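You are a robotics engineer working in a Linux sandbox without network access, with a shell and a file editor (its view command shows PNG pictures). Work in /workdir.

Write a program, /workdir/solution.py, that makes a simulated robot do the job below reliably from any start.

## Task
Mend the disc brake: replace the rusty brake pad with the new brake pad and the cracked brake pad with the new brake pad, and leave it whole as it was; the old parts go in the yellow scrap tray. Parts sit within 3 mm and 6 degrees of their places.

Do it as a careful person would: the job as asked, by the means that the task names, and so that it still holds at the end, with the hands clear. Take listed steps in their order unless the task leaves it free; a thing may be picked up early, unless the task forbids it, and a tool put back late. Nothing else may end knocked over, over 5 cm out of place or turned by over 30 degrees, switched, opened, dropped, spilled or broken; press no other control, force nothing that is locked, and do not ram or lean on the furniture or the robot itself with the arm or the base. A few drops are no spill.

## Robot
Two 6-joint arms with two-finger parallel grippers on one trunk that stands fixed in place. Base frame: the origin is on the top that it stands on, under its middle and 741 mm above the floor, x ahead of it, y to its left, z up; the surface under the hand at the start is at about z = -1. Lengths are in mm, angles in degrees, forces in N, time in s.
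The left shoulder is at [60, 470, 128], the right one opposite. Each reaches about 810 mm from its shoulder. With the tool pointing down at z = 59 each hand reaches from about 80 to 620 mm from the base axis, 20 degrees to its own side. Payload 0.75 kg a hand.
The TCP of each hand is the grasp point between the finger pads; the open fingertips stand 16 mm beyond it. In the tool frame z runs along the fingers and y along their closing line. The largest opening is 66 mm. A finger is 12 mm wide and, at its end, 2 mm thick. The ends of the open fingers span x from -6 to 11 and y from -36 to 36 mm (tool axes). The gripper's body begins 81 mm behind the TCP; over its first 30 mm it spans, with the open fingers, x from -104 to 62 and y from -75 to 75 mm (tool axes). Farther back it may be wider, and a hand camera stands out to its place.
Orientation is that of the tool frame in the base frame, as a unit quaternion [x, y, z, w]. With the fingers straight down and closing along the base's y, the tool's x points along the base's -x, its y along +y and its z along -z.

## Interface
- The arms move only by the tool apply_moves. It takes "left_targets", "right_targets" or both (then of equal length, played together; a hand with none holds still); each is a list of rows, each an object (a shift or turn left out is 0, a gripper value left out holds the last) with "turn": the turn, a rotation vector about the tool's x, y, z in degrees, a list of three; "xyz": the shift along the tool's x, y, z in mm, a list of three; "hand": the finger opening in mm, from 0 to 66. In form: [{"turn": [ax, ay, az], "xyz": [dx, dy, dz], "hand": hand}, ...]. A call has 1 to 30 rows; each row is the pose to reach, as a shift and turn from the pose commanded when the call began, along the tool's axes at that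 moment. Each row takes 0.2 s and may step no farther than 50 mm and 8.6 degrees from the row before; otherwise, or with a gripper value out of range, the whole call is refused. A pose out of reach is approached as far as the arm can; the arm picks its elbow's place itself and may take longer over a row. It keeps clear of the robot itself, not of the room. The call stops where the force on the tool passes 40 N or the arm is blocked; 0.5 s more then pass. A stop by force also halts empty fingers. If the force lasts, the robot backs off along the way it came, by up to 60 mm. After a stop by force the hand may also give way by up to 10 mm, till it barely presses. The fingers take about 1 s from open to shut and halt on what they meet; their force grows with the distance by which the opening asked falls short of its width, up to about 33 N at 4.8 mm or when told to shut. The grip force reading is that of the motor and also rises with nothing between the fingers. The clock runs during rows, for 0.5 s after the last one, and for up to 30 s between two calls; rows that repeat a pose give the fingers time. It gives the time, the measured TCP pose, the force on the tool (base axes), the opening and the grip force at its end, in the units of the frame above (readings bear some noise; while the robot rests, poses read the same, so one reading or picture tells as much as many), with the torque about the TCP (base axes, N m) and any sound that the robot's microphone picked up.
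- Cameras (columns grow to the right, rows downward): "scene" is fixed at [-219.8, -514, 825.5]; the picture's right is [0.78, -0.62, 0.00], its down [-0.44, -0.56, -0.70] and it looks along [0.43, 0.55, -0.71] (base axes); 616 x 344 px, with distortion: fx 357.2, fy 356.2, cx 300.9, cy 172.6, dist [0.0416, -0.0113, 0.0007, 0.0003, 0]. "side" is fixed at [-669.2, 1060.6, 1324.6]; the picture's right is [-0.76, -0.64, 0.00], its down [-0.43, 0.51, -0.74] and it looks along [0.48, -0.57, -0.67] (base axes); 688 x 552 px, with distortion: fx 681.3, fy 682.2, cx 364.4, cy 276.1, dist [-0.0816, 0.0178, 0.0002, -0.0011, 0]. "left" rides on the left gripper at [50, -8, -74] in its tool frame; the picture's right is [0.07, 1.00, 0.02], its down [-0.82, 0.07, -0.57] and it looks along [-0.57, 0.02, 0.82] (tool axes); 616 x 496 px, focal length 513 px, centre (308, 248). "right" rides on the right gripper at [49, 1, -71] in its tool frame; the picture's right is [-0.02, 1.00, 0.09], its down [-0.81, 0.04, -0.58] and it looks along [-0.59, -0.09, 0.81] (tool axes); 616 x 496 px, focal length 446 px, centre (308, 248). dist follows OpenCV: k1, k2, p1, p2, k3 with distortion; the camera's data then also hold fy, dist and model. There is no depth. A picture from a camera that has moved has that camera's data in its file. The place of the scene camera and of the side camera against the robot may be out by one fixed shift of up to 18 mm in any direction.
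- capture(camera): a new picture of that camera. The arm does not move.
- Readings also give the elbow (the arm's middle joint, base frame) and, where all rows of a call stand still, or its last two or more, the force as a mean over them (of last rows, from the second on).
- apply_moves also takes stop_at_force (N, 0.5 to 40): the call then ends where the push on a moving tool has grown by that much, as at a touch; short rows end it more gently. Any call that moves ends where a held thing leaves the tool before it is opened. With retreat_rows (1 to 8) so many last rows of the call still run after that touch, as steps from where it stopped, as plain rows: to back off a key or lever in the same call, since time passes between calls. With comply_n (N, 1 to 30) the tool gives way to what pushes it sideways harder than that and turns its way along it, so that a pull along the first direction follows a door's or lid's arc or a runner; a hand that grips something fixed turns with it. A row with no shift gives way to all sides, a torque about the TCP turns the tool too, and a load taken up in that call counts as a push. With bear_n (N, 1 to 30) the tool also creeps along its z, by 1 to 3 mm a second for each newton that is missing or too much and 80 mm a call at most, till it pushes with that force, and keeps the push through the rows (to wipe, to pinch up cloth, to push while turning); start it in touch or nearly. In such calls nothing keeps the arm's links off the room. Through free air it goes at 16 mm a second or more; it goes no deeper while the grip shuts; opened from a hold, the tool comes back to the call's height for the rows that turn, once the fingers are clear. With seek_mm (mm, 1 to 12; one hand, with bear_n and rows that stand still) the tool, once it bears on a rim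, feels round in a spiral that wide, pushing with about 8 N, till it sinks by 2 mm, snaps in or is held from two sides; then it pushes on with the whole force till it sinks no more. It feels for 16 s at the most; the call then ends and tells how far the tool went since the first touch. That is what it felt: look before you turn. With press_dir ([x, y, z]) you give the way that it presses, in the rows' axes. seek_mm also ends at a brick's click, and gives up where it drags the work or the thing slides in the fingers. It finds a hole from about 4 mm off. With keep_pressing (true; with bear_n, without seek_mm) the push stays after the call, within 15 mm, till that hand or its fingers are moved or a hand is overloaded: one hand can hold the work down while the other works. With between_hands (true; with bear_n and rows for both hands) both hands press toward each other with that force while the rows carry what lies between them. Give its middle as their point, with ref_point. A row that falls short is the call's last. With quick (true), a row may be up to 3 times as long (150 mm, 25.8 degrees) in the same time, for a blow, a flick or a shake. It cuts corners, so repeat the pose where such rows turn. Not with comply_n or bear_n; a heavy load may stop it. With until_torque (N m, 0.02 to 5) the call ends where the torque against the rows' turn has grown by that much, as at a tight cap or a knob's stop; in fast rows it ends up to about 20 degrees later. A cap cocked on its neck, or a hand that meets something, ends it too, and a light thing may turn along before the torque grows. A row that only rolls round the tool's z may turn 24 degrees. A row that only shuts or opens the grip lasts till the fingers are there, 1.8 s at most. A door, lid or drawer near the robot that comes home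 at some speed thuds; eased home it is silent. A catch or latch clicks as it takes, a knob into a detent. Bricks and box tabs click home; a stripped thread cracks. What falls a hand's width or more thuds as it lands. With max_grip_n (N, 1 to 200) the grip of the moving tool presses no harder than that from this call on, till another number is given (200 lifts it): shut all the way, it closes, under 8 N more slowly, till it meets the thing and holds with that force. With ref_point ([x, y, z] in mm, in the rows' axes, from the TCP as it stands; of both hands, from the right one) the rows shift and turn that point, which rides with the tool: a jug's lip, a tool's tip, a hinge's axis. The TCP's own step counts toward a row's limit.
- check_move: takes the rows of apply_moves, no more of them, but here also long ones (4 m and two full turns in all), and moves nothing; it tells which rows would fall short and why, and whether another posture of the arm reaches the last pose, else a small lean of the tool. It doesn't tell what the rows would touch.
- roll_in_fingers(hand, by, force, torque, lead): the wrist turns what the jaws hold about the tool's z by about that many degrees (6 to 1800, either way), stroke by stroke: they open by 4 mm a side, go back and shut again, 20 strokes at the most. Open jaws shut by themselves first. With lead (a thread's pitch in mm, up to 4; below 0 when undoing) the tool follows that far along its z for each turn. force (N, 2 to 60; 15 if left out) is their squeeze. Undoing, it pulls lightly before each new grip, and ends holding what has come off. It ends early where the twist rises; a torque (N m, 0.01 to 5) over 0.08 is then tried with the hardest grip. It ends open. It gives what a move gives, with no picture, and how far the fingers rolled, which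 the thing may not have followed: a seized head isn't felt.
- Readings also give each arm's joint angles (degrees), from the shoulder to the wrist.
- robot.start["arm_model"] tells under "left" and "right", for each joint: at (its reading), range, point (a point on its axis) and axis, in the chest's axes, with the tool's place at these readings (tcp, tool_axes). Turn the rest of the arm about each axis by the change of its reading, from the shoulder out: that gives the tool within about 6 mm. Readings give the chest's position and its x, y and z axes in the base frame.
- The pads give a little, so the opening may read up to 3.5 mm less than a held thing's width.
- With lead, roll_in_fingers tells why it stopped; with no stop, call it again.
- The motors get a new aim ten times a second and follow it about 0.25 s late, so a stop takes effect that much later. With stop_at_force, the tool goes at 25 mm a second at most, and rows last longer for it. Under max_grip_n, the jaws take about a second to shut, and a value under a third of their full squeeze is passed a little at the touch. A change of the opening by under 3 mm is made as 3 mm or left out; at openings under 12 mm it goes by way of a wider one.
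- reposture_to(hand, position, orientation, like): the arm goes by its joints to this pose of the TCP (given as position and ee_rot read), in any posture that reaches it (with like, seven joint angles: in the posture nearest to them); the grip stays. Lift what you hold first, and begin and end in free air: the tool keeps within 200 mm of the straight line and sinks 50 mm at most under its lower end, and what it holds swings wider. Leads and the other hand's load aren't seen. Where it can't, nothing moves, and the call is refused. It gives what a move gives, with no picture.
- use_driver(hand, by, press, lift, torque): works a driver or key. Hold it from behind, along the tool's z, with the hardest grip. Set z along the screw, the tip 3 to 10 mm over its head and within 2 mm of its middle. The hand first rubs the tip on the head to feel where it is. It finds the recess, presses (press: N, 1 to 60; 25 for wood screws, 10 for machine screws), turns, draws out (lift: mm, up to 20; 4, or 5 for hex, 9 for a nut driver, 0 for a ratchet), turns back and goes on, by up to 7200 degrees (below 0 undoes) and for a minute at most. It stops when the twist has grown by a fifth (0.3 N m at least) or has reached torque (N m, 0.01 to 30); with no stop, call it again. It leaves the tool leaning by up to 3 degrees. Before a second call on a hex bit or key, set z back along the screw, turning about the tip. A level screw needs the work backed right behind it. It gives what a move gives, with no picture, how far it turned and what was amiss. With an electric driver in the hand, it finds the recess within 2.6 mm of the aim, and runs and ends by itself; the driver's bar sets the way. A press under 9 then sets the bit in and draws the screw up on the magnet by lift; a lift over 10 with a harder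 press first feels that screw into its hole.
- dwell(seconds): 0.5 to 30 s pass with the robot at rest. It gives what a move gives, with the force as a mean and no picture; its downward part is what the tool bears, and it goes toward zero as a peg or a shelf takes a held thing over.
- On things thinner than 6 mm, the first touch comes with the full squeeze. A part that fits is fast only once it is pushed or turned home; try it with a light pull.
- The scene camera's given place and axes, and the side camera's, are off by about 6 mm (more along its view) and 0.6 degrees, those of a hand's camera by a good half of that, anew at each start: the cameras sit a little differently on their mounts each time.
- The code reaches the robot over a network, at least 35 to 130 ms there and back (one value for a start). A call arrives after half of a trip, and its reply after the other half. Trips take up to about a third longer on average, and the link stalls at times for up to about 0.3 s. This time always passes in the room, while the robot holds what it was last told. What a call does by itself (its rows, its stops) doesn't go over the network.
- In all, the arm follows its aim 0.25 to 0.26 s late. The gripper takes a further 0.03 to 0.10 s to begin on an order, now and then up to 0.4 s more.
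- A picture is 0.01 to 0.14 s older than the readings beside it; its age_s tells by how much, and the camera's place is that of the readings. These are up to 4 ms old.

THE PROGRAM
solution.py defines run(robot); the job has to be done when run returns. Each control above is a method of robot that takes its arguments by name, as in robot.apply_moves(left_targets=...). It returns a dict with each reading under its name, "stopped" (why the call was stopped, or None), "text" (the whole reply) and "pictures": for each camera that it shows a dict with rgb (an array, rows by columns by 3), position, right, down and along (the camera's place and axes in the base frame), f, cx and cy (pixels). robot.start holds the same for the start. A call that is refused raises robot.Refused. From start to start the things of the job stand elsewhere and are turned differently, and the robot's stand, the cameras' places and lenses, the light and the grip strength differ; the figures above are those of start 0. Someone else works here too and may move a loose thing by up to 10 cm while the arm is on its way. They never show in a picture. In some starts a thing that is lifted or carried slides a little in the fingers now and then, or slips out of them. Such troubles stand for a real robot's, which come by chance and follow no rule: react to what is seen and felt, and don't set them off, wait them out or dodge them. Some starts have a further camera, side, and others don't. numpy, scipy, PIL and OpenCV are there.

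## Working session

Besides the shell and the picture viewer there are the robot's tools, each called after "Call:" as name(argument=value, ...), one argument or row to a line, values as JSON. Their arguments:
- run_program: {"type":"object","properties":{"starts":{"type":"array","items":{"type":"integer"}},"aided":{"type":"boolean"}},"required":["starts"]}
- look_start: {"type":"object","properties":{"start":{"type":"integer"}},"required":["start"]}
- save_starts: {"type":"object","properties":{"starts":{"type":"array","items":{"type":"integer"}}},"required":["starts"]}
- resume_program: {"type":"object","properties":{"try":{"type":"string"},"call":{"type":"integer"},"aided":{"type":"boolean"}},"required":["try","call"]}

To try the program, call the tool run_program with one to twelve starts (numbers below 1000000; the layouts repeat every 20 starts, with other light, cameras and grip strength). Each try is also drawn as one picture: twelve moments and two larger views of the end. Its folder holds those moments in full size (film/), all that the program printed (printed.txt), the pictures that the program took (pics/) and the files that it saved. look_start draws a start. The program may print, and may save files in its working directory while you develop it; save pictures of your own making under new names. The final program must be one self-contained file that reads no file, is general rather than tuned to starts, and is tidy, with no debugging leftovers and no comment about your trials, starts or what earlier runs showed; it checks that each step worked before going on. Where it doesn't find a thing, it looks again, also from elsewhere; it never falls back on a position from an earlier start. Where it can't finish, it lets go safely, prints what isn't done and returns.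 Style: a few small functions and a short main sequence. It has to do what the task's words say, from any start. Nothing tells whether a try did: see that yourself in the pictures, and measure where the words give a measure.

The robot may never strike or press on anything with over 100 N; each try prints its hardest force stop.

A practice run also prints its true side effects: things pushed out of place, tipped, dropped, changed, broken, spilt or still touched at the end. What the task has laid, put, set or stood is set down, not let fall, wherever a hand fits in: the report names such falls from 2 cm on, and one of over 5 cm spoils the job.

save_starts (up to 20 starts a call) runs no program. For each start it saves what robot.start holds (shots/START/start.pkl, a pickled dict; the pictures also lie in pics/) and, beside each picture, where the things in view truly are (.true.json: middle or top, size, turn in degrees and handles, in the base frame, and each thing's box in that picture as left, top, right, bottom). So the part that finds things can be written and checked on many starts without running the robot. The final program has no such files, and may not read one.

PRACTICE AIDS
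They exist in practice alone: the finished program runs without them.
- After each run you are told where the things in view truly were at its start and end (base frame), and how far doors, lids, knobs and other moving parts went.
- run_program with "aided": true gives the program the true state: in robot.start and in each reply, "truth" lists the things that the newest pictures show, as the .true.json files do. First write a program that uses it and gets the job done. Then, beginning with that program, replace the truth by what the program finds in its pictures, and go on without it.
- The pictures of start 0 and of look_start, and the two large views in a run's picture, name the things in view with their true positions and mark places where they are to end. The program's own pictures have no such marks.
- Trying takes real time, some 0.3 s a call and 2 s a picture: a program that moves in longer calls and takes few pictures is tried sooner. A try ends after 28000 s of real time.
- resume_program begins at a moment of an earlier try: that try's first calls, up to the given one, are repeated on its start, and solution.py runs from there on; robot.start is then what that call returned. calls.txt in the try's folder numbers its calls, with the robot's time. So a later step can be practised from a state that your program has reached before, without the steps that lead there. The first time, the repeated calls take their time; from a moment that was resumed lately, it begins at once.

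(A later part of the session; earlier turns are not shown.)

```bash
cd /workdir; cat dev/p3_vision.py dev/p4_arm.py dev/p5_find.py
```

```text
# ---------------------------------------------------------------- fitting shapes to pictures

GLEAM = 1.5  # the gleam on the pin's shaft lies this far over its axis, and is twice as wide


class View:
    """A picture, free of distortion, with its camera's pose and the screens [(shape, pose)] that stand in it."""

    def __init__(self, picture):
        self.f, self.centre = picture["f"], np.array([picture["cx"] - 0.5, picture["cy"] - 0.5])
        self.rgb = np.ascontiguousarray(picture["rgb"], np.uint8)
        if "dist" in picture:
            lens = np.array([[self.f, 0, self.centre[0]], [0, self.f, self.centre[1]], [0, 0, 1]])
            given = lens * [1, picture.get("fy", self.f) / self.f, 1]
            self.rgb = cv2.undistort(self.rgb, given, np.array(picture["dist"], float), None, lens)
        self.pose, self.screens = at(*picture["position"]), []
        self.pose[:3, :3] = Rotation.from_matrix(np.c_[picture["right"], picture["down"], picture["along"]]).as_matrix()
        self.size = np.array(self.rgb.shape[1::-1])
        self.smooth = np.sqrt(cv2.GaussianBlur(self.rgb.astype(np.float32), (0, 0), 0.8) + 8) * 16
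        self.grain = 0.5 + float(np.median(norm(self.smooth[:, 2:] - self.smooth[:, :-2], axis=2))) / 2
        self.maps = {}

    def project(self, points):
        points = (points - middle(self.pose)) @ self.pose[:3, :3]
        return points[..., :2] / np.maximum(points[..., 2:], 1) * self.f + self.centre

    def rays(self, pixels, depth):
        """The points that pixels show at a depth."""
        return apply(self.pose, np.c_[(np.reshape(pixels, (-1, 2)) - self.centre) / self.f, np.ones(np.size(pixels) // 2)] * depth)

    def cast(self, pixels, height):
        """Where the rays through pixels come down to a height."""
        eye = self.pose[2, 3]
        return self.rays(pixels, (eye - height) / np.maximum(eye - self.rays(pixels, 1)[:, 2:], 0.05))

    def sample(self, pixels):
        return cv2.remap(self.smooth, pixels.astype(np.float32), None, cv2.INTER_LINEAR, borderMode=cv2.BORDER_REPLICATE)

    def hidden(self, points, screens):
        behind = np.zeros(len(points), bool)
        for shape, T in screens:
            behind[~behind] = shape.hides(apply(inv(T), middle(self.pose)), apply(inv(T), points[~behind]))
        return behind

    def clear(self, screens):
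        """The mask of what lies beside some screens."""
        grid = np.mgrid[2:self.size[0]:4, 2:self.size[1]:4].T
        hidden = self.hidden(self.rays(grid, 1500), screens).reshape(grid.shape[:2]).astype(np.uint8)
        return cv2.resize(cv2.dilate(hidden, None), self.size.tolist()) == 0

    def outline(self, parts, X, screens=(), margin=-4):
        """The visible edge points of parts [(shape, pose)] of a body at X, in its frame, their directions, and which gleam."""
        found, eye = [], middle(self.pose)
        for k, (shape, T) in enumerate(parts):
            i = shape.outline(apply(inv(X @ T), eye))
            points = apply(X @ T, shape.points[i]) + np.outer(shape.gleams[i], (0, 0, GLEAM))
            pixels = self.project(points)
            keep = (pixels > -margin).all(1) & (pixels < self.size - 1 + margin).all(1)
            others = [(s, X @ U) for n, (s, U) in enumerate(parts) if n != k]
            keep[keep] = ~self.hidden((points + 0.6 * unit(eye - points))[keep], [*others, *screens, *self.screens])
            found.append((apply(inv(X), points[keep]), shape.ways[i[keep]] @ T[:3, :3].T, shape.gleams[i[keep]]))
        return [np.concatenate(column) for column in zip(*found)]

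    def normals(self, X, points, ways):
        along = unit(self.project(apply(X, points + 0.2 * ways)) - self.project(apply(X, points)))
        return along[:, ::-1] * [1, -1]

    def crossings(self, pixels, normals, reach, flanks):
        """Where edges, or bright ridges with flanks so far off, cross each normal, and how clear they are (0 to 1)."""
        t = np.arange(-reach - 2, reach + 3.0)
        line = pixels[:, None] + t[None, :, None] * normals[:, None]
        side = (normals[:, ::-1] * [1, -1])[:, None]
        a, b, c = (self.sample(line + k * side) for k in (-2, 0, 2))
        mean = (a + b + c) / 3
        g = norm(mean[:, 2:] - mean[:, :-2], axis=2) / 2
        if flanks.any():
            beside = np.maximum(*(self.sample(line + k * (flanks[:, None] * normals)[:, None]).min(2) for k in (-1, 1)))
            g[flanks > 0] = (mean.min(2) - beside)[flanks > 0, 1:-1] / 2
        lo, mid, hi = g[:, :-2], g[:, 1:-1], g[:, 2:]
        clear = np.maximum(mid - 0.8 * self.grain - norm(a - c, axis=2)[:, 2:-2] / 4, 0) * ((mid >= lo) & (mid > hi))
        return t[2:-2] + np.clip(0.5 * (hi - lo) / np.maximum(2 * mid - lo - hi, 1e-3), -1, 1), clear / (clear + 1.5 * self.grain)

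    def edge_maps(self, cell):
        """For eight directions, how near each cell of the picture is to an edge of that direction."""
        if cell not in self.maps:
            soft = cv2.GaussianBlur(self.smooth, (0, 0), 0.9)
            gy, gx = np.gradient(soft, axis=(0, 1))
            maps = []
            for t in np.arange(8) * np.pi / 8:
                g = norm(gx * np.cos(t) + gy * np.sin(t), axis=2) - 2 * norm(gy * np.cos(t) - gx * np.sin(t), axis=2)
                g = np.maximum(g - 0.3 * self.grain, 0).astype(np.float32)
                g = cv2.dilate(g / (g + 1.5 * self.grain), np.ones((cell | 1, cell | 1), np.uint8))
                maps.append(cv2.GaussianBlur(g, (0, 0), 0.6 * cell)[::cell, ::cell])
            self.maps[cell] = np.array(maps) - 0.7 * np.mean(maps, axis=0)
        return self.maps[cell]


class Fit:
    """The pose of a body, drawn from a guess onto the edges in some views.

    spread is the guess's uncertainty along and about the axes of pivot, by default the base's at the body's middle.
    """

    def __init__(self, views, parts, guess, spread, pivot=None, screens=()):
        self.views, self.parts, self.screens = views, parts, screens
        self.pivot = at(*apply(guess @ parts[0][1], parts[0][0].corners.mean(0))) if pivot is None else pivot
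        self.body, self.spread = inv(self.pivot) @ guess, np.array(spread, float)
        self.change, self.score, self.share, self.count = np.zeros(6), -1e9, 0.0, 0

    def placed(self, change):
        return self.pivot @ unsix(change * self.spread) @ self.body

    @property
    def pose(self):
        return self.placed(self.change)

    def slopes(self, view, change, points):
        pixels = view.project(apply(self.placed(change), points))
        moved = [view.project(apply(self.placed(change + 0.01 * e), points)) for e in np.eye(6)]
        return pixels, (np.stack(moved, axis=2) - pixels[..., None]) / 0.01

    def refine(self, change=None, widths=(5, 3, 2, 1.2, 0.8)):
        """Descends from one start, and keeps the result if it is the best so far."""
        change = self.change if change is None else change
        for k, width in enumerate(widths):
            X, rows = self.placed(change), []
            if k % 2 == 0:
                outlines = [view.outline(self.parts, X, self.screens) for view in self.views]
            for view, (points, ways, gleams) in zip(self.views, outlines):
                if len(points) > 11:
                    normals, (pixels, slopes) = view.normals(X, points, ways), self.slopes(view, change, points)
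                    flanks = gleams * (0.5 + GLEAM * view.f / norm(apply(X, points) - middle(view.pose), axis=1))
                    rows.append((np.einsum("nc,nck->nk", normals, slopes), *view.crossings(pixels, normals, int(3 * width + 2), flanks)))
            if not rows:
                return self
            (slopes, where, clear), step = map(np.vstack, zip(*rows)), np.zeros(6)
            for _ in range(8):
                pull = clear * np.exp(-0.5 * ((where - (slopes @ step)[:, None]) / width) ** 2)
                weight = pull.max(1) / (1 + width ** 2)
                misses = (pull * where).sum(1) / (pull.sum(1) + 1e-9)
                step = np.linalg.solve(slopes.T @ (slopes * weight[:, None]) + np.eye(6), slopes.T @ (weight * misses) - change)
            change = change + step
        score = (pull.max(1) - 0.12).sum() - 2 * change @ change
        if score > self.score:
            self.change, self.score, self.count, self.share = change, score, len(pull), (pull.max(1) > 0.2).mean()
        return self

    def slide(self, change, cell, weights=1.0):
        """Slides one outline over the first view, whose cells have weights; gives the two best matches as (match, change)."""
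        view, X = self.views[0], self.placed(change)
        points, ways, _ = view.outline(self.parts, X, self.screens, margin=20)
        if len(points) < 12:
            return
        every = len(points) // 250 + 1
        points, ways, maps = points[::every], ways[::every], view.edge_maps(cell) * weights
        pixels, slopes = self.slopes(view, change, points)
        slope, turns = slopes.mean(0), np.round(bearing(view.normals(X, points, ways).T) / 22.5).astype(int) % 8
        r = int(np.clip(2.5 * norm(slope, axis=1).max(), 6, 150) / cell)
        padded = np.pad(maps, ((0, 0), (2 * r + 1, 2 * r + 1), (2 * r + 1, 2 * r + 1)))
        cells = np.round((pixels - slope @ change) / cell).astype(int)
        cells = np.clip(cells, -r - 1, np.array(maps.shape[:0:-1]) + r) + r + 1
        match = every * sum(padded[t, v:v + 2 * r + 1, u:u + 2 * r + 1] for t, (u, v) in zip(turns, cells))
        for _ in range(2):
            (v, u), best = np.unravel_index(match.argmax(), match.shape), change
            for _ in range(2):
                now = view.project(apply(self.placed(best), points)).mean(0) - pixels.mean(0)
                best = best + np.linalg.pinv(slope, 0.02) @ (np.array([u - r, v - r]) * cell - slope @ change - now)
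            yield match[v, u] - 0.5 * best @ best, best
            match[max(v - 3, 0):v + 4, max(u - 3, 0):u + 5] = -1e9

    def search(self, tries=8, starts=4, cell=3):
        """Slides the outlines of several likely poses over the first view, and refines the best matches."""
        changes = [np.zeros(6), *np.random.default_rng(0).normal(size=(tries - 1, 6)) * 0.9]
        matches = sorted((match for change in changes for match in self.slide(change, cell)), key=lambda m: -m[0])
        for _, change in matches[:starts]:
            self.refine(change, (7, 5, 3, 2, 1.2, 0.8))
        return self.refine()


# ---------------------------------------------------------------- the arms

DOWN, UP = rot(y=180), np.array([0, 0, 1.0])
OPEN = 66.0
UPPER_ARM, FOREARM, HAND = (59.55, 300.0), 300.0, 199.8
JOINT_RANGE = np.array([(-170, 170), (-98, 66), (30, 172), (-170, 170), (12, 122), (-170, 170)])
STIFFNESS = np.array([1.3, 4.2, 3.9, 1.2, 1.3, 0.3])  # N m per degree
STICK = np.array([0.05, 0.05, 0.07, 0.12, 0.1, 0.25])  # smaller errors of a joint are left alone
SLACK = np.array([3.5, 3.5, 3.5, 6, 6, 8])  # so much lead with no force to match: the robot has dropped the command


class Trouble(Exception):
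    """A step did not work out."""


class Astray(Trouble):
    """A part is not where this hand can take it."""


def aim(x, y, z, heading, tilt):
    """A pose of the tool whose fingers point down, tilted toward a heading, with the camera behind them."""
    return at(x, y, z) @ rot(z=heading) @ rot(y=-tilt) @ DOWN


class Arm:
    """Moves one soft arm. Joint angles are as read; offsets and trim turn them into true poses of the tool."""

    def __init__(self, robot, side):
        self.robot, self.side = robot, side
        self.shoulder = np.add(robot.start["arm_model"][side]["point"][1], np.round(robot.start["chest position"]))
        self.offsets, self.trim, self.snapped = np.zeros(6), at(), False
        self.lag = np.outer((-1, 1), (0.3, 0.6, 0.5, 0.2, 0.25, 0.3))  # the command's lead, going back and forth
        self.command = self.read(robot.start)

    def read(self, reply):
        T = at(*reply[self.side + "_position"])
        T[:3, :3] = Rotation.from_quat(reply[self.side + "_ee_rot"]).as_matrix()
        self.q, self.opening = self.inverse(T), reply[self.side + "_grip_width"]
        self.force, self.snapped = np.array(reply[self.side + "_force"]), self.snapped or "snap" in str(reply.get("heard"))
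        return T

    def elbow(self, q):
        return pose(self.shoulder, (0, 0, q[0])) @ rot(y=q[1]) @ pose((UPPER_ARM[0], 0, UPPER_ARM[1]), (0, q[2], 0))

    def forward(self, q):
        return self.elbow(q) @ pose((0, 0, FOREARM), (0, 0, q[3])) @ rot(y=q[4]) @ pose((0, 0, HAND), (0, 0, q[5]))

    def inverse(self, T):
        x, y, z = apply(T, (0, 0, -HAND)) - self.shoulder
        a, b, crook = norm(UPPER_ARM), FOREARM, np.arctan2(*UPPER_ARM)
        d = np.clip(norm((x, y, z)), 10, a + b - 1e-6)
        lift = np.arctan2(np.hypot(x, y), z) - np.arccos((d * d + a * a - b * b) / (2 * a * d)) - crook
        q = np.degrees([np.arctan2(y, x), lift, np.arccos((d * d - a * a - b * b) / (2 * a * b)) + crook])
        R = inv(rot(z=q[0]) @ rot(y=q[1] + q[2])) @ T
        wrist = np.arctan2([R[1, 2], np.hypot(R[0, 2], R[1, 2]), R[2, 1]], [R[0, 2], R[2, 2], -R[2, 0]])
        return np.r_[q, np.degrees(wrist)]

    def tool(self, q):
        return self.forward(q + self.offsets) @ self.trim

    def joints(self, T):
        return self.inverse(T @ inv(self.trim)) - self.offsets

    @property
    def pose(self):
        return self.tool(self.q)

    def room(self, *poses):
        """The least that any joint has left to its limit at these poses."""
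        q = np.array([self.joints(T) for T in poses])
        return min((q - JOINT_RANGE[:, 0]).min(), (JOINT_RANGE[:, 1] - q).min())

    def wind_up(self, q, force):
        """How far the joints' commands must lead for the tool to push with this force."""
        levers = np.array([middle(self.tool(q + 0.1 * e) - self.tool(q)) for e in np.eye(6)]) / np.radians(0.1) / 1000
        return levers @ force / STIFFNESS

    def send(self, path, hand=None):
        """Commands a path of joint angles; False if the robot stopped early."""
        poses = [self.command]
        for q in path:
            last, step = poses[-1], six(inv(poses[-1]) @ self.forward(q))
            n = int(max(norm(step[:3]) / 45, norm(step[3:]) / 8)) + 1
            poses += [last @ unsix(step * k / n) for k in range(1, n + 1)]
        for first in range(1, len(poses), 20):
            chunk = poses[first:first + 20]
            steps = [six(inv(self.command) @ T).tolist() for T in chunk]
            rows = [{"xyz": s[:3], "turn": s[3:], **({} if hand is None else {"hand": float(hand)})} for s in steps]
            reply = self.robot.apply_moves(**{self.side + "_targets": rows})
            reached = self.read(reply)
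            slack = (self.inverse(chunk[-1]) - self.q + self.wind_up(self.q, self.force) + 180) % 360 - 180
            if reply["stopped"] or (abs(slack) > SLACK).any():
                print('  !! slack', self.robot.n, slack) #D
                self.command = reached
                return False
            self.command = chunk[-1]
        return True

    def near(self, T):
        """Joint angles within their ranges that put the tool at the place of a pose, turned as much like it as can be."""
        outward = unit(np.cross(T[:3, 2], middle(T) - self.shoulder))
        leaning = (self.joints(pose(middle(T), outward * angle) @ at(*-middle(T)) @ T) for angle in range(0, 90, 2))
        q = next((q for q in leaning if q[2] > JOINT_RANGE[2, 0] and q[4] < JOINT_RANGE[4, 1]), None)
        if q is None:
            raise Trouble(f"the {self.side} arm does not reach")
        for _ in range(6):
            free, q = q, np.clip(q, *(JOINT_RANGE + (-3, 3)).T)
            if (q == free).all():
                break
            q = q + (self.joints(at(*middle(T - self.tool(q))) @ self.tool(q)) - q + 180) % 360 - 180
        return np.clip(q, *(JOINT_RANGE + (-3, 3)).T)

    def glide(self, goal, pace=30.0, via=(), force=None, hand=None, urge=0.0):
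        """Goes to a pose along straight lines, with each joint's command led against its friction and a force."""
        points = np.array([middle(self.pose), *via, middle(goal)])
        marks = np.cumsum(np.r_[0, norm(np.diff(points, axis=0), axis=1)])
        start, turn = self.q, self.near(goal) - self.q
        n = int(max(marks[-1] / pace, abs(turn).max() / 7)) + 1
        path = []
        for t in np.arange(1, n + 1) / n:
            T = self.tool(start + turn * t)
            T[:3, 3] = [np.interp(t * marks[-1], marks, c) for c in points.T]
            path.append(self.near(T))
        way, commands = np.zeros(6), []
        for before, q in zip([start, *path], path):
            way = np.clip(way + (q - before) / STICK, -1, 1)
            lead = self.lag.mean(0) + way ** 3 * (np.ptp(self.lag, axis=0) / 2 + urge)
            commands.append(q + lead + (0 if force is None else self.wind_up(q, force)))
        went = self.send(commands, hand)
        if went and force is None:
            for j in np.flatnonzero((abs(way) == 1) & ((n > 1) | (way * (self.q - start) > 0.1))):
                miss = np.clip((commands[-1] - self.q)[j] - self.lag[int(way[j] > 0), j], -0.6, 0.6)
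                self.lag[:, j] += miss * np.array((0.2, 0.45) if way[j] > 0 else (0.45, 0.2))
            self.lag = np.sort(self.lag, axis=0)
        return went

    def go(self, goal, within=0.7, pace=30.0, via=(), hand=None, point=(0, 0, 0), loose=(0, 0, 0)):
        """Goes through free air as near to a pose as it can, and corrects until a point of the tool is there.

        An error along the direction loose counts less.
        """
        if self.room(goal) < -3: print('  !! beyond range', self.joints(goal)) #D
        goal, urge, loose = self.tool(self.near(goal)), np.zeros(6), np.array(loose)
        for k in range(12):
            before = self.joints(goal) - self.q
            if not self.glide(goal, pace, () if k else via, hand=hand, urge=urge):
                raise Trouble(f"the {self.side} arm was stopped")
            stuck = (abs(before) > STICK) & ((self.joints(goal) - self.q) * np.sign(before) > 0.6 * abs(before))
            urge = np.where(stuck, np.minimum(urge + 0.07, 0.4), 0)
            off = apply(self.pose, point) - apply(goal, point)
            if max(norm(off - 0.6 * loose * (off @ loose)), 0.9 * gap(goal, self.pose)[1]) < within * (1 + 0.06 * k):
                break
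        else: print('  !! go left', off, gap(goal, self.pose)[1]) #D

    def travel(self, goal, height=0.0, within=6.0, hand=None):
        """Goes to a pose by rising, crossing at no less than a height, and sinking."""
        height = max(height, self.pose[2, 3], goal[2, 3])
        self.go(goal, within, 35, [(*T[:2, 3], height) for T in (self.pose, goal)], hand)

    def rest(self, hand=None, rows=1):
        """Stays where it is, with no strain on the joints."""
        self.send([self.q + self.lag.mean(0)] * rows, hand)

    def fingers(self, opening):
        self.rest(opening, 5)

    def shove(self, way, length, most, step=5.0, start=None):
        """Goes along a line against what resists it, with no more force than most, or until it snaps in; returns how far it got."""
        start = self.pose if start is None else start
        reach = done = middle(self.pose - start) @ way
        stalls, self.snapped = 0, False
        while done < length - 1 and stalls < 2 and not self.snapped:
            give = middle(self.tool(self.q + self.wind_up(self.q, way)) - self.pose) @ way
            ahead = min(done + step, length)
            reach = min(max(reach, done) + step, ahead + most * give)
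            force = max(reach - ahead, 0) / give
            self.glide(at(*way * ahead) @ start, step / 2 + 0.1, force=way * force)
            gain = middle(self.pose - start) @ way - done
            done += gain
            stalls += force > most - 0.01 and gain < 0.5
            print('   shove', self.robot.n, round(force, 1), round(done, 1), middle(self.pose - start) - way * done, six(self.pose @ inv(start))[3:], self.force, self.opening) #D
        self.rest()
        return done


# ---------------------------------------------------------------- colours

# least and most hue (degrees), saturation, and brightness against the bench
RED, BLUE = ((-55, 30), (0.45, 1), (0.3, 9)), ((195, 260), (0.35, 1), (0.3, 9))
YELLOW, BRASS = ((31, 70), (0.5, 1), (0.4, 9)), ((24, 65), (0.35, 1), (0.3, 9))
RUST = (5, 31), (0.38, 1), (0.1, 9)
GREY, DARK = ((-60, 300), (0, 0.3), (0, 1.35)), ((-60, 300), (0, 0.3), (0, 0.83))


@functools.lru_cache(4)
def coloured(view, colour):
    """The mask of a colour in a view, whose greyish parts give the white balance; screens are left out."""
    rgb = cv2.GaussianBlur(view.rgb.astype(np.float32), (0, 0), 1.0) + 1
    clear = view.clear(view.screens)
    grey = rgb[clear & (rgb.min(2) > 0.7 * rgb.max(2))]
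    hsv = cv2.cvtColor(rgb / (np.median(grey, axis=0) if len(grey) else 120), cv2.COLOR_RGB2HSV)
    hsv[..., 0] = (hsv[..., 0] + 60) % 360 - 60
    return cv2.inRange(hsv, *np.array(colour, np.float32).T.copy()) * clear


def overlap(view, part, X, screens):
    """How well the coloured solids of a part at X cover the patch of that colour round it (0 to 1)."""
    corners = view.project(apply(X, part.shape.corners))
    (left, top), (right, bottom) = np.clip([corners.min(0) - 8, corners.max(0) + 8], 0, view.size).astype(int)
    pixels = np.mgrid[left:right:2, top:bottom:2].reshape(2, -1).T
    eye, points = middle(view.pose), view.rays(pixels, 1500)
    shares = part.shape.entries(apply(inv(X), eye), apply(inv(X), points))
    expected = (shares.min(0) < 1) & (shares.argmin(0) < part.tinted)
    expected &= ~view.hidden(eye + (points - eye) * shares.min(0, initial=1)[:, None], [*screens, *view.screens])
    seen = coloured(view, part.colour)[pixels[:, 1], pixels[:, 0]] > 0
    astray = 0 if part.colour in (GREY, DARK) else (seen & ~expected & ~view.hidden(points, screens)).sum()
    return (expected & seen).sum() / (expected.sum() + 0.6 * astray + 10)


def merit(fit, part, lenience=0.07):
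    """How surely a fit shows a part, by its edges and its colour; 0 if either speaks against it."""
    fill = max(overlap(view, part, fit.pose, fit.screens) for view in fit.views)
    fit.fill = fill #D
    sure = fill > 0.45 and fit.count > 190 and fit.share > part.crisp - lenience
    return sure * max(fit.score, 0) * fit.share * fill


def blobs(view, colour, height, width, screens=()):
    """The outlines of patches of a colour that are roughly so wide at a height, likeliest first."""
    found = []
    for contour in cv2.findContours(coloured(view, colour) * view.clear(screens), cv2.RETR_EXTERNAL, cv2.CHAIN_APPROX_NONE)[0]:
        points = view.cast(contour, height)
        size = np.sqrt(cv2.contourArea(points[:, :2].astype(np.float32))) / width
        if 0.3 < size < 2.5 and (abs(points.mean(0)[:2] - (300, 0)) < (330, 620)).all():
            found.append((abs(np.log(size)), points))
    return [points for _, points in sorted(found, key=lambda f: f[0])]
```

```bash
cd /workdir; cat dev/p6_hand.py
```

```text
# ---------------------------------------------------------------- hands and parts

PINCH = at(-3.6, 0, -12)  # from the middle of the fingertips to the tool's frame
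POCKET = Shape([box(70, 70, (-20, 27))], step=100)  # a rack may hide so much of a standing pad
GRIPPER = Shape([box(25, 75, (-111, -81)), box((-104, 62), 20, (-111, -81)), box((40, 68), 25, (-81, -66)),
                 box(35, 35, (-220, -111))], step=10)
SLEEVE = Shape([box(30, 30, (100, FOREARM + 30))], step=25)
TRUNK = Shape([apply(at(-8) @ rot(y=-90), rod((-20, 55, 120), (56, 56, 45), sides=10)),
               apply(rot(y=-108), rod((60, 600), 36, sides=10)),
               *[apply(at(60, y) @ rot(y=-90), rod((-20, 180), 80, sides=8)) for y in (-470, 470)]], step=100)


class Hand(Arm):
    """An arm with its camera, whose place on the gripper is measured from the fingers' outline."""

    def __init__(self, robot, side):
        super().__init__(robot, side)
        view = View(robot.start["pictures"][side])
        fit = Fit([view], [(finger_shapes(self.opening)[0], at())], self.pose, (2, 2, 4, 0.25, 0.25, 0.25), view.pose).search()
        self.bracket, self.camera = inv(self.pose) @ view.pose, inv(fit.pose) @ view.pose
        self.load = self.held = self.width = None  # the part in hand, its pose in the tool's frame, its width

    def view(self):
        time.sleep(0.3)
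        view = View(self.robot.capture(camera=self.side)["pictures"][self.side])
        self.q = self.inverse(view.pose @ inv(self.bracket))
        return self.mounted(view)

    def mounted(self, view):
        view.pose, view.screens = self.pose @ self.camera, self.screens()
        return view

    def screens(self):
        """The fingers and what they hold, as (shape, pose)."""
        return [(finger_shapes(self.opening)[1], self.pose)] + ([(self.load.shape, self.pose @ self.held)] if self.load else [])

    def heading(self, point):
        """The easy way to face a point: outward from the shoulder, but across if the point is near it."""
        way = (point - self.shoulder)[:2]
        return bearing(way) - np.sign(self.shoulder[1]) * np.interp(norm(way), (220, 360), (65, 0))

    def nearest(self, point):
        """The point at the same height that is nearest to one, of those that the camera can well be held over."""
        way = np.maximum(point - self.shoulder, (30, -999, -999)) * (1, 1, 0)
        return np.r_[self.shoulder[:2], point[2]] + unit(way) * np.clip(norm(way), 210, 600)

    def viewpoint(self, point, distance, dip, heading=None, roll=0.0):
        """The pose for viewing a point from a heading and dip, or from as near to that dip as the arm can."""
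        heading = self.heading(point) if heading is None else heading
        lens = rot(z=roll) @ at(z=-distance) @ rot(y=25) @ at(*-middle(self.camera))
        poses = [aim(*point, heading, 90 - dip + change) @ lens for change in sorted(range(-20, 50, 4), key=abs)]
        return max(poses, key=lambda T: min(self.room(T), 2))

    def look(self, *where, height=0.0):
        self.travel(self.viewpoint(*where), height, 12, None if self.load else OPEN)
        return self.view()

    def retire(self):
        """Goes up and to its own side, out of the other hand's way."""
        side = np.sign(self.shoulder[1])
        self.travel(aim(*self.shoulder + (160, -190 * side, 200), -50 * side, 10), within=25)

    def send(self, path, hand=None):
        went = super().send(path, hand)
        if self.load and self.opening < self.width - 3.5:
            raise Trouble(f"the {self.unload().name} left the fingers")
        return went

    def unload(self):
        part, self.load = self.load, None
        if part:
            part.pose = self.pose @ self.held
        return part

    def let_go(self, wider=20):
        """Opens the fingers and draws them back."""
        self.unload()
        self.fingers(min(self.opening + wider, OPEN))
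        self.go(at(z=15) @ self.pose @ at(z=-35), 8, 12)


class Part:
    """A part of the brake at a scale. Its frame is the brake's while it sits in a seat that is not turned.

    Each kind tells: way and depth, how it comes out of its seat; tight, over how much of that depth it resists;
    crisp, the least share of its edges that show; tinted, how many of its solids have its colour;
    patch and size, where these are; rests, how it can lie;
    pinches, where the fingertips take it, as (point, turn, width, opening); draws, the same in its seat; tugs, the same
    to loosen it first; pushes, where they press it home; rolls, turns about the pin's axis that leave it the same;
    mouth and angles, where its way in is watched, and from which headings and dips.
    """

    way, tinted, draws, tugs, pushes, rolls = UP, 1, [], [], [], [0]
    mouth, angles = (0, 0, 25), [(-100, 18), (-48, 18)]

    def __init__(self, name, colour, scale, turn=0):
        self.name, self.colour, self.seat = name, colour, rot(z=turn)
        self.shape, self.depth = self.model(scale), self.depth * scale
        self.grips, self.seat_grips, self.first_grips = (
            [(at(*np.multiply(point, scale)) @ way @ PINCH, width * scale, opening) for point, way, width, opening in pinches]
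            for pinches in (self.pinches, self.draws or self.pinches, self.tugs))
        self.twins = [at(z=9.5 * scale) @ rot(x=roll) @ at(z=-9.5 * scale) for roll in self.rolls]
        self.presses = [(at(*np.multiply(point, scale)) @ way @ PINCH, opening) for point, way, opening in self.pushes]
        self.pose, self.seated, self.seen, self.misses = None, False, None, []

    def centre(self, T=None):
        return apply(self.pose if T is None else T, (self.shape.corners.min(0) + self.shape.corners.max(0)) / 2)

    def lying(self, point, turn):
        """Its pose when it rests on a point, turned so."""
        return at(*(point - np.r_[self.centre(turn)[:2], apply(turn, self.shape.corners)[:, 2].min()])) @ turn


def lean(heading, tilt):
    return aim(0, 0, 0, heading, tilt)


class Cover(Part):
    model, depth, tight, patch, size, crisp = staticmethod(cover_shape), 55, 7, (0, 0, 17), 62, 0.75
    rests = [at(), rot(x=90), rot(x=180), rot(y=-90)]
    pinches = [((0, 0, 26), lean(heading, tilt), 47.2, OPEN) for tilt in (25, 45, -45) for heading in (90, -90)]
    pinches += [((0, 0, 14), lean(heading, tilt), 47.2, OPEN) for tilt in (135, -135, 90, -90, 180, 0) for heading in (90, -90)]
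    pinches += [((15, 27 * k, 16.5), lean(180 + 45 * k, 90) @ rot(z=roll), 33, 52) for k in (-1, 1, 0) for roll in (90, -90)]
    pushes = [((0, 0, 37), lean(heading, 0), 46) for heading in (0, 180)]


class Pin(Part):
    model, depth, tight, patch, size, crisp = staticmethod(pin_shape), 73.5, 50, (-52, 0, 9.5), 17, 0.52
    way, rests, rolls = np.array([-1.0, 0, 0]), [rot(y=3) @ rot(x=-30)], [0, 15, -15, 30, -30, 45, -45]
    mouth, angles = (-65, 0, 35), [(-100, 52), (-100, 14)]
    pinches = [((-52, 1.5, 6.9), rot(x=30) @ lean(heading, tilt), 16.2, 36) for tilt in (0, 30, -30) for heading in (0, 180)]
    pinches += [((x, 1, 7.8), rot(x=30) @ lean(heading, tilt), 7.2, 20) for x in (-28, 28) for tilt in (0, 30, -30) for heading in (0, 180)]
    draws = [((-35, 1.2, 7.4), rot(x=30) @ lean(0, 0), 7.2, 24)]
    tugs = [((-52, 0, 16), lean(90, 0), 17, 22), pinches[0]]
    pushes = [((-64.5, 2 * k, 6), rot(x=25 * k) @ lean(0, 17), 4) for k in (1, -1)]


class Pad(Part):
    model, depth, tight, patch, size, crisp, tinted = staticmethod(pad_shape), 40.5, 4, (-17.5, 0, 0), 45, 0.55, 2
    rests = [at(), rot(y=90), rot(y=-90)]
    pinches = [((-17.5, 0, 41), lean(heading, tilt), 4.5, 26) for tilt in (25, 35, 45) for heading in (90, -90)]
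    pinches += [((-17.5, 0, 40), lean(heading, tilt), 21.4, 40) for tilt in (55, -55) for heading in (0, 180)]
    pinches += [((-12.7, 0, -18), lean(heading, tilt), 54, OPEN) for tilt in (90, -90, 65, -65, 115, -115) for heading in (0, 180)]
    pinches += [((-17.5, 0, 14), lean(heading, tilt) @ at(z=1), 21.4, 40) for tilt in (90, -90) for heading in (0, 180)]
    pinches += [((-12.7, 0, -22), lean(heading, tilt), 14.1, 34) for tilt in (90, -90, 150, -150) for heading in (90, -90)]
```

```bash
cd /workdir; head -c 29000 dev/p7_job.py
```

```text
# ---------------------------------------------------------------- the job

HARD = -12  # poses with less ease are not tried


class Job:
    def __init__(self, robot):
        self.robot, self.left, self.right = robot, Hand(robot, "left"), Hand(robot, "right")
        self.tray = self.spot = None
        self.build(at(), 1.0)

    def build(self, brake, s):
        """Sets up the whole brake at a pose and scale."""
        self.brake, self.scale, self.table, self.caliper = brake, s, brake[2, 3] - 136 * s, caliper_shape(s)
        self.cover, self.pin = Cover("pad cover", DARK, s), Pin("pad pin", BRASS, s)
        self.old = [Pad("rusty pad", RUST, s), Pad("cracked pad", GREY, s, 180)]
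        self.new = [Pad("new rear pad", BLUE, s, 180), Pad("new front pad", BLUE, s)]
        for part in (self.cover, self.pin, *self.old):
            part.pose, part.seated = brake @ part.seat, True

    def other(self, hand):
        return self.left if hand is self.right else self.right

    def assembly(self, but=None):
        """The caliper and what sits in it, as (shape, pose)."""
        parts = (self.cover, self.pin, *self.old, *self.new)
        return [(self.caliper, self.brake)] + [(p.shape, p.pose) for p in parts if p.seated and p is not but]

    def spots(self, colour, height, width):
        """Where the fixed cameras show a colour."""
        views = [View(self.robot.capture(camera=name)["pictures"][name]) for name in ("scene", "side") if name in self.robot.start["pictures"]]
        return [points.mean(0) for view in views for points in blobs(view, colour, height, width)]

    def find_brake(self):
        for spot in [*self.spots(RED, 105, 100)[:2], *[np.array([260, y, 105]) for y in (-30, -130, 70)]]:
            view = self.right.look(spot, 290, 50)
            for points in blobs(view, RED, 115, 100)[:2]:
                guesses = [at(*points.mean(0)[:2], 132) @ rot(z=yaw) for yaw in range(-42, 43, 12)]
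                fit = max((Fit([view], self.assembly(), guess, (12, 12, 12, 3, 3, 4)).search(4, 1) for guess in guesses), key=lambda f: f.score)
                if fit.share > 0.55 and fit.count > 400:
                    return fit.pose
        raise Trouble("the brake was not found")

    def survey(self):
        """Looks at the brake from several sides, and solves for its pose and size and for each arm's errors."""
        self.left.retire()
        rough, hands, sights = self.find_brake(), (self.right, self.left), []
        rough = at(*middle(rough)) @ rot(z=bearing(rough[:, 0]))
        for k, hand in enumerate(hands):
            guess = rough
            for distance, dip, swing, roll in ((270, 40, 0, 0), (200, 35, 25, 0), (210, 60, 0, 75), (210, 60, 0, -75), (200, 25, -25, 0)):
                view = hand.look(middle(rough), distance, dip, hand.heading(middle(rough)) + swing, roll)
                fit = Fit([view], self.assembly(), guess, (9, 9, 9, 3, 3, 3), hand.pose).search(14, 5)
                if fit.share > 0.55 and fit.count > 400:
                    sights.append((k, hand.q, inv(fit.pose) @ view.pose))
                    guess = fit.pose
            hand.retire()
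        if np.bincount([k for k, *_ in sights], minlength=2).min() < 3:
            raise Trouble("the brake was not seen well enough")
        spread = np.r_[np.tile((1.2, 1.2, 1.2, 3, 3, 3, 0.7, 0.7, 0.7, 0.3, 0.3, 0.3), 2), 30, 30, 30, 10, 0.04]

        def misses(x):
            v = x * spread
            for hand, errors in zip(hands, v[:24].reshape(2, 12)):
                hand.offsets, hand.trim = errors[:6], unsix(errors[6:])
            brake = rough @ pose(v[24:27], (0, 0, v[27]))
            steps = [six(inv(brake @ at(*middle(C) * v[28]) @ C) @ hands[k].tool(q) @ hands[k].camera) for k, q, C in sights]
            return np.r_[(np.array(steps) / (0.7, 0.7, 0.7, 0.15, 0.15, 0.15)).ravel(), x]

        x = least_squares(misses, np.zeros(29), loss="soft_l1", f_scale=2).x
        r = misses(x)
        v = x * spread
        print('survey', v, 'rms', np.sqrt((r[:-29].reshape(-1, 6) ** 2).mean(1))) #D
        self.build(rough @ pose(v[24:27], (0, 0, v[27])), 1 + v[28])
        print('brake', six(self.brake), 's %.4f' % self.scale, 'table', self.table) #D

    def anchor(self, hand, view, screens=()):
        """Corrects a hand's pose, and its view's, by the brake in that view."""
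        fit = Fit([view], self.assembly(), at(), (1.5, 1.5, 1.5, 0.4, 0.4, 0.4), hand.pose, screens).refine(widths=(7, 5, 3, 2, 1.2, 0.8))
        if fit.share > 0.45 and fit.count > 150:
            hand.trim = hand.trim @ inv(hand.pose) @ inv(fit.pose) @ hand.pose
        tell('anchor', fit) #D
        return hand.mounted(view)

    def free_spot(self):
        """A place on the bench, near the right arm, with nothing round it."""
        centre = np.r_[self.right.shoulder[:2] + (350, 70), self.table]
        view = self.right.look(centre, 420, 75, height=self.table + 280)
        edges = norm(np.gradient(cv2.GaussianBlur(view.smooth, (0, 0), 1.5), axis=(0, 1)), axis=(0, 3)) > 2.5
        edges[[0, -1]] = edges[:, [0, -1]] = True
        clutter = view.cast(np.argwhere(edges)[::7, ::-1], self.table)
        grid = centre + np.array([(x, y, 0) for x in range(-120, 46, 15) for y in range(-120, 151, 15)])
        return max(grid, key=lambda point: min(norm(clutter - point, axis=1).min(), 120) - 0.1 * norm(point - centre))

    def find_tray(self):
        """The pose of the tray's floor."""
        hand, likely = self.left, self.spots(YELLOW, 25, 165)[:2] if self.tray is None else [middle(self.tray)]
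        for spot in [*likely, *[np.array([x, 250, 25]) for x in (250, 130, 350)]]:
            for _ in range(3):
                away = rot(z=hand.heading(spot))[:3, 0]
                shifts = (-60, 10, 80) if hand.load else (0,)  # shut fingers leave only a strip of the view
                views = [hand.look(spot + shift * away, 420, 72, height=self.table + 300) for shift in shifts]
                found = [points for view in views for points in blobs(view, YELLOW, self.table + 32, 130)]
                if not found:
                    break
                rim = np.vstack([points for points in found if norm(points.mean(0) - max(found, key=len).mean(0)) < 160])
                centre, size, yaw = cv2.minAreaRect(rim[:, :2].astype(np.float32))
                print('tray', np.array(centre), np.array(size), round(yaw)) #D
                if norm(spot[:2] - centre) < 25 and min(size) > 110:
                    self.tray = at(*centre, self.table + 4) @ rot(z=(yaw + 45) % 90 - 45)
                    return self.tray
                spot = np.r_[centre, spot[2]]
        raise Trouble("the scrap tray was not found")

    def recognise(self, view, part, points, floor, reach, tilt=0):
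        """Likely fits, as (merit, fit), of a loose part that lies on a floor, within reach of some points, with about that tilt."""
        weights = 0.3 + 0.7 * np.float32(cv2.dilate(coloured(view, part.colour), np.ones((15, 15), np.uint8))[::3, ::3] > 0)
        changes = np.random.default_rng(0).normal(size=(tilt // 2 + 1, 6)) * (0, 0, 0.5, 1, 1, 1) * (tilt > 0)
        spread, fits = (reach / 2.5, reach / 2.5, 4 + tilt / 2, max(tilt, 6), max(tilt, 6), 6), []
        for rest in part.rests:
            height = apply(part.lying(UP * (floor + 1), rest), part.patch)[2]
            for place in view.cast(view.project(np.reshape(points, (-1, 3))), height):
                screens, matches = [(TRUNK, at()), (self.caliper, self.brake @ at(z=-5)), *self.assembly()[1:]], []
                screens += [(POCKET, at(*place[:2], self.table))] if height > floor + 38.5 else []
                for yaw in range(0, 360, 15):
                    fit = Fit([view], [(part.shape, at())], at(*place) @ rot(z=yaw) @ rest @ inv(at(*part.patch)), spread, screens=screens)
                    matches += [(*match, fit) for change in changes for match in fit.slide(change, 3, weights)]
                fits += [fit.refine(change, (7, 5, 3, 2, 1.2, 0.8)) for _, change, fit in sorted(matches, key=lambda m: -m[0])[:4 + tilt // 3]]
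        taken = [p.centre() for p in (*self.old, *self.new) if p.seated and p.colour == part.colour]
        merits = [merit(fit, part, 0) * (1 if part.pose is None else 1 - gap(fit.pose, part.pose)[1] / 2000) for fit in fits]
        for worth, fit in sorted(zip(merits, fits), key=lambda pair: -pair[0]):
            if worth and all(norm(part.centre(fit.pose) - centre) > 12 for centre in taken):
                taken.append(part.centre(fit.pose))
                tell('recognise', fit, part.name, reach, tilt, 'merit', round(worth), part.centre(fit.pose), fit.pose[2, :3]) #D
                yield worth, fit

    def confirm(self, hand, part, fit):
        """Looks at a likely fit from another side; if it holds, the part has that pose."""
        centre, corners = part.centre(fit.pose), apply(fit.pose, part.shape.corners)
        spot, first = hand.nearest(centre), unit(middle(fit.views[0].pose) - centre)

        def worth(where):
            T = hand.viewpoint(*where)
            eye = middle(T @ hand.camera)
            hidden = sum(shape.hides(apply(inv(X), eye), apply(inv(X), corners)).mean() for shape, X in fit.screens)
            return min(norm(unit(eye - centre) - first), 0.35) - hidden + 0.05 * min(self.ease(hand, part, at(z=-30) @ T, OPEN), -5)

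        view = hand.look(*max(((spot, 330, dip, hand.heading(spot) + swing) for dip in (60, 80) for swing in (0, 45, -45)), key=worth))
        both = Fit([view, *fit.views], fit.parts, fit.pose, (4, 4, 4, 4, 4, 4), screens=fit.screens).search(4, 2)
        part.seen = Fit([view], fit.parts, both.pose, (1.5, 1.5, 0.5, 1, 1, 1), screens=fit.screens).refine()
        sure = merit(part.seen, part, 0); tell('confirm', part.seen, round(sure), part.centre(both.pose), both.pose[2, :3]) #D
        if merit(part.seen, part, 0) > 40:
            part.pose = part.seen.pose
            return True

    def find(self, hand, part):
        """Looks for a loose part where it was last, and then round about."""
        last = (self.right.shoulder + middle(self.brake)) / 2 + (70, -30, 0) if part.pose is None else part.centre()
        top = apply(self.brake, (0, 0, 25))
        for k, step in enumerate([(0, 0), (0, 0), (-170, 0), (0, -170), (170, 0), (0, 170)]):
            spot = hand.nearest(np.r_[last[:2] + step, self.table + 20])
            beside = bool(norm((spot - top)[:2]) < 150)
            view = hand.look(spot, 410 if k or beside else 300, 80 if k == 1 else 68, height=self.table + 230)
            patches = [points.mean(0) for points in blobs(view, part.colour, spot[2], part.size, [(TRUNK, at()), *self.assembly()])]
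            likely = sorted((p for p in patches if norm(p - spot) < 300), key=lambda p: norm(p - spot))[:3] + [spot] * (k < 2)
            grid = spot + np.mgrid[-110:111:110, -110:111:110, :1].reshape(3, -1).T
            found = []
            for where in ((likely, self.table, 40), ([top] * beside, top[2] - 10, 60, 22), (grid, self.table, 75), (likely, self.table + 10, 50, 22)):
                found = sorted([*found, *self.recognise(view, part, *where)], key=lambda pair: -pair[0])
                if found and found[0][0] > 100 and self.confirm(hand, part, found.pop(0)[1]):
                    return
            if any(self.confirm(hand, part, fit) for worth, fit in found[:3] if worth > 30):
                return
        raise Astray(f"the {part.name} was not found")

    def side_views(self, part, hand):
        """Two views of a part's way into the brake, from the other hand's camera."""
        eye, yaw, mouth = self.other(hand), bearing(self.brake[:, 0]), apply(self.brake, part.mouth)
        views = (eye.look(mouth, 240, dip, yaw + heading * np.sign(eye.shoulder[1])) for heading, dip in part.angles)
        screens = hand.screens() if hand.load else [(part.shape, self.out(part, d)) for d in (0, 20)]
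        return [self.anchor(eye, view, screens) for view in views]

    def sight(self, hand, part):
        """Measures how a part sits in the hand; returns by how much that differs from what was thought."""
        views = self.side_views(part, hand)
        guess, screens = hand.pose @ hand.held, [hand.screens()[0], *self.assembly()]
        for spread, tries in (((3, 2, 3, 1.5, 4, 1.5), 12), ((6, 3, 6, 3, 20, 3), 40)):
            fit = Fit(views, [(part.shape, at())], guess, spread, hand.pose @ inv(PINCH), screens).search(tries, 6)
            if merit(fit, part):
                hand.held = inv(hand.pose) @ fit.pose
                print('  sight', six(inv(self.brake) @ fit.pose @ inv(part.seat)), '%.2f %.2f' % (fit.share, fit.fill)) #D
                return norm(apply(fit.pose, part.shape.corners) - apply(guess, part.shape.corners), axis=1).max()
        raise Trouble(f"the {part.name} is not seen in the hand")

    def inspect(self, part):
        """Looks whether a part is in the line of its seat; returns whether it is home."""
        part.seated = False
        self.right.retire()
        views, spread = self.side_views(part, self.right), np.r_[1.5 + 3 * abs(part.way), 2, 2, 2]
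        fits = [Fit(views, [(part.shape, at())], self.out(part, d), spread, screens=self.assembly()).search(2, 1) for d in np.arange(0, part.depth, 12)]
        fit = max(fits, key=lambda f: merit(f, part))
        tell('inspect', fit, part.name, six(inv(self.brake) @ fit.pose @ inv(part.seat))) #D
        if merit(fit, part):
            part.seated, part.pose = True, fit.pose
        seat = self.out(part, 0)
        return part.seated and norm(part.centre() - part.centre(seat)) < 2 and gap(part.pose, seat)[1] < 5

    def out(self, part, distance):
        """The pose of a part that far out of its seat."""
        return self.brake @ at(*part.way * distance) @ part.seat

    def ease(self, hand, part, T, opening):
        """How well a hand can come down to a pose: its joints' room up to 5 degrees, less for what it would touch."""
        body, fingers = apply(T, GRIPPER.points), apply(T, finger_shapes(opening)[1].points)
        low = max(self.table + 4 - body[:, 2].min(), self.table - 6 - fingers[:, 2].min(), 0)
        room = HARD - 1 if low > 9 else min(hand.room(T, at(z=60) @ T), 5) - 2 * low
        if room < HARD:
            return room
        points = np.r_[body, fingers[::3], apply(hand.elbow(hand.joints(T)), SLEEVE.points), [middle(T @ inv(PINCH))] * 6]
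        swept = np.vstack([points + UP * z for z in (0, 40, 80)])
        parked = [(p.shape, p.pose) for p in (self.cover, self.pin) if not p.seated and p is not part]
        return room - 3 * sum(np.count_nonzero(shape.holds(apply(inv(X), swept))) for shape, X in [(TRUNK, at()), *self.assembly(part), *parked])

    def eases(self, hand, part, poses, grips):
        """The ease of each grip (columns) of a part at each of some poses (rows)."""
        return np.array([[self.ease(hand, part, T @ grip, opening) for grip, _, opening in grips] for T in poses])

    def next_goals(self, hand, part, goals):
        """The goals of a loose part or, if no one grip gets it there, poses on the bench that bring it nearer."""
        here = self.eases(hand, part, part.pose @ np.array(part.twins), part.grips).max(0)
        there = self.eases(hand, part, goals, part.grips).max(0)
        if np.minimum(here, there).max() > min(here.max() - 5, -2) or hand is self.left:
            return goals
        spot = self.free_spot()
        poses = np.array([part.lying(spot, rot(z=yaw) @ rest) for rest in part.rests for yaw in range(0, 360, 30)])
        eases = self.eases(hand, part, poses, part.grips)
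        for _ in range(3):
            good = np.minimum(eases, there).max(1) > min(there.max() - 3, 0)
            there = eases[good].max(0, initial=HARD)
            if np.minimum(here, there).max() > here.max() - 5:
                return poses[good]
        return goals

    def look_closer(self, hand, part):
        """Measures a loose part again, from right above it."""
        view, body, screens = hand.view(), [(part.shape, at())], part.seen.screens
        both = Fit([view, *part.seen.views], body, part.pose, (3, 3, 3, 3, 3, 3), screens=screens).search(4, 2)
        fit = Fit([view], body, both.pose, (3, 3, 0.3, 1, 1, 2), screens=screens).search(4, 2)
        print('  close', merit(fit, part), fit.fill, part.centre(fit.pose)) #D
        if fit.share < part.crisp - 0.18:
            raise Trouble(f"the {part.name} has moved")
        part.pose = fit.pose

    def grasp(self, hand, part, grips, goals):
        """Takes hold of a part with the grip that best suits where it is and one of its goals."""
        poses = [part.pose] if part.seated else part.pose @ np.array(part.twins)
        rates = np.minimum(self.eases(hand, part, poses, grips), self.eases(hand, part, goals, grips).max(0))
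        if rates.max() < HARD:
            raise Astray(f"the {part.name} is out of reach")
        doubts = [min(0.8 * k, 4 + 0.1 * k) + sum(1 + 3 * (grip is g) + 2 * (width == w) for g, w in part.misses) for k, (grip, width, _) in enumerate(grips)]
        twin, choice = np.unravel_index(np.argmax(rates - np.add.outer(0.8 * np.arange(len(poses)), doubts)), rates.shape)
        part.pose, (grip, width, opening) = poses[twin], grips[choice]
        hand.travel(at(z=35) @ part.pose @ grip, self.table + 220, 2, opening)
        if not part.seated:
            self.look_closer(hand, part)
        goal = part.pose @ grip
        part.misses.append((grip, width))
        hand.go(at(z=30) @ goal, 1.5)
        if hand.shove(-UP, 21, 3, 7, at(z=30) @ goal) < 19:
            raise Trouble(f"something is in the way to the {part.name}")
        hand.go(at(z=7) @ goal, 0.9, 12, loose=UP)
        hand.shove(-UP, 7, 2, 4, at(z=7) @ goal)
        hand.fingers(0)
        print('grasp', part.name, twin, choice, round(rates.max()), 'off', six(inv(goal) @ hand.pose), 'opening', hand.opening, round(width, 1)) #D
        if not -3.3 < hand.opening - width < 1.8:
            raise Trouble(f"the {part.name} was missed")
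        part.misses.pop()
        hand.load, hand.width, hand.held = part, width, at(*middle(inv(hand.pose) @ goal) * (1, 0, 1)) @ inv(grip)

    def draw(self, hand, part, grips, distance, goals):
        """Draws a part that far out of its seat."""
        way = self.brake[:3, :3] @ part.way
        rest = distance - middle(part.pose - self.out(part, 0)) @ way
        self.grasp(hand, part, grips, goals)
        if hand.shove(way, rest + distance / 5, 30) < rest:
            raise Trouble(f"the {part.name} does not come out")

    def unseat(self, hand, part, goals):
        self.anchor(hand, hand.look(apply(self.brake, (0, 0, 20)), 190, 45, height=self.table + 230))
        if part.tugs and gap(part.pose, self.out(part, 0))[0] < 11:
            self.draw(hand, part, part.first_grips, 13, [part.pose])
            hand.let_go(10)
        self.draw(hand, part, part.seat_grips, part.depth, goals)
        part.seated = False

    def fetch(self, hand, part, goals):
        """Takes a part up, out of its seat or from where it lies, in a grip that suits one of its goals."""
        self.other(hand).retire()
        for _ in range(5):
            if hand.load:
                return
            aims = goals
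            if part.seated:
                self.unseat(hand, part, goals)
            else:
                self.find(hand, part)
                aims = self.next_goals(hand, part, goals)
                self.grasp(hand, part, part.grips, aims)
            hand.go(at(z=30) @ hand.pose, 8, 10)
            if aims is not goals:
                self.put(hand, aims)
        raise Trouble(f"the {part.name} does not lie right")

    def put(self, hand, goals, wider=20):
        """Sets the part in hand down, by touch, at the easiest of some poses."""
        goal = max((goal @ inv(hand.held) for goal in goals), key=lambda T: self.ease(hand, hand.load, T, OPEN) - 0.01 * abs(hand.joints(T)[3::2]).sum())
        distances = norm(np.linspace(hand.pose, goal, 20)[:, :2, 3] - self.brake[:2, 3], axis=1)
        hand.travel(at(z=70) @ goal, self.table + (280 if distances.min() < min(110, distances[0] - 25) else 200))
        hand.go(at(z=12) @ goal, 2)
        hand.shove(-UP, 22, 2)
        hand.let_go(wider)

    def park(self, hand, part):
        """Takes a part off the brake and sets it on the bench."""
        if not hand.load:
            self.left.retire()
            self.spot = self.free_spot()
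        goals = [part.lying(self.spot, rot(z=yaw) @ part.rests[0]) for yaw in range(0, 360, 30)]
        self.fetch(hand, part, goals)
        self.put(hand, goals)

    def scrap(self, hand, part):
        """Takes an old pad out and lays it in its half of the tray."""
        def goals(tray):
            side = 1 if part is self.old[0] else -1
            return [part.lying(apply(tray, (34 * side, -14 * k, 0)), rot(z=bearing(tray[:, 0]) + 90 * k) @ rot(y=slant) @ rot(z=face))
                    for k in (1, -1) for slant in (90, 45) for face in (0, 180)]

        self.fetch(hand, part, goals(self.find_tray() if self.tray is None else self.tray))
        self.put(hand, goals(self.find_tray()), 45)
        tray = self.find_tray()
        self.find(hand, part)
        if abs(apply(inv(tray), part.centre())).max() > 65:
            raise Trouble(f"the {part.name} is not in the tray")

    def insert(self, hand, part):
        """Lines the part in hand up with its seat and slides it in as far as it goes lightly."""
        way = self.brake[:3, :3] @ part.way
        nose = part.centre(at()) - part.way * np.ptp(part.shape.corners @ part.way) / 2
        hand.travel(self.out(part, part.depth + 25) @ inv(hand.held), within=3)
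        self.sight(hand, part)
        for attempt in range(8):
            hand.go(self.out(part, part.depth + 6) @ inv(hand.held), 1, 10, point=apply(hand.held, nose), loose=way)
            if self.sight(hand, part) > 3 + attempt:
                continue
            hand.go(self.out(part, part.depth + 4) @ inv(hand.held), 0.5, 10, point=apply(hand.held, nose), loose=way)
            line = self.out(part, part.depth) @ inv(hand.held)
            aside = [k * axis for axis in self.brake[:3, :3].T[part.way == 0] for k in (3, -3)]
            entered = any(hand.shove(-way, 10, 3, 4, at(*shift) @ line) > 6 for shift in [(0, 0, 0), *aside])
            if entered and hand.shove(-way, part.depth + 4, 8, 5, line) > part.depth - part.tight:
                self.sight(hand, part)
                off = middle(inv(self.out(part, 0)) @ hand.pose @ hand.held @ at(*nose)) - nose
                if norm(np.cross(off, part.way)) < 5:
                    part.seated = True
                    return hand.let_go()
            hand.shove(way, 5, 20, 5, line)
        raise Trouble(f"the {part.name} does not go in")

    def press(self, hand, part):
        """Pushes a part home with the fingertips."""
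        way = self.brake[:3, :3] @ part.way
        rest = middle(part.pose - self.out(part, 0)) @ way + 8
        start, opening = max(((self.out(part, rest) @ touch, width) for touch, width in part.presses), key=lambda p: hand.room(p[0]))
        self.other(hand).retire()
        hand.travel(at(z=30) @ start, self.table + 220, hand=opening)
        hand.go(start, 1, 10, loose=way)
        hand.shove(-way, rest + 5, 26, start=start)
        hand.go(at(*way * 15) @ hand.pose, 8, 8)
        hand.retire()

    def install(self, hand, part):
        """Puts a part into its seat."""
        self.fetch(hand, part, [self.out(part, 0)])
        self.insert(hand, part)
        hand.retire()
        if (hand.snapped or not part.presses) and self.inspect(part):
            return
        for pusher in (self.right, self.left, self.right):
            if part.seated and part.presses:
                self.press(pusher, part)
                if self.inspect(part):
                    return
        raise Trouble(f"the {part.name} is not home")

    def persist(self, step, hand, part):
        """Does a step, and begins it again from where things are if it goes wrong.

        What lies beyond one hand, the other one puts into its seat.
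        """
        worker = hand
        for attempt in range(9):
            try:
                if attempt:
                    self.take_stock(part)
                if worker is not hand:
                    self.install(worker, part)
                    worker = hand
                    if step == self.install:
                        return
                return step(hand, part)
            except Trouble as trouble:
                print(f"Setback: {trouble}.")
                print('  at call', self.robot.n) #D
                worker = self.other(worker) if isinstance(trouble, Astray) else worker
        raise Trouble(f"gave up on the {part.name}")

    def take_stock(self, part):
        """After a setback, frees the hands unless they carry the part, and looks whether that is in its seat."""
        free = [hand for hand in (self.left, self.right) if part.seated or not hand.load]
        for hand in free:
            hand.let_go()
            hand.retire()
        if len(free) == 2:
            self.inspect(part)


def main(robot):
    job = Job(robot)
    job.survey()
    for part in (job.cover, job.pin):
        job.persist(job.park, job.right, part)
    for part in job.old:
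        job.persist(job.scrap, job.left, part)
    for part in (*job.new, job.pin, job.cover):
        job.persist(job.install, job.right, part)
    job.left.retire()
```

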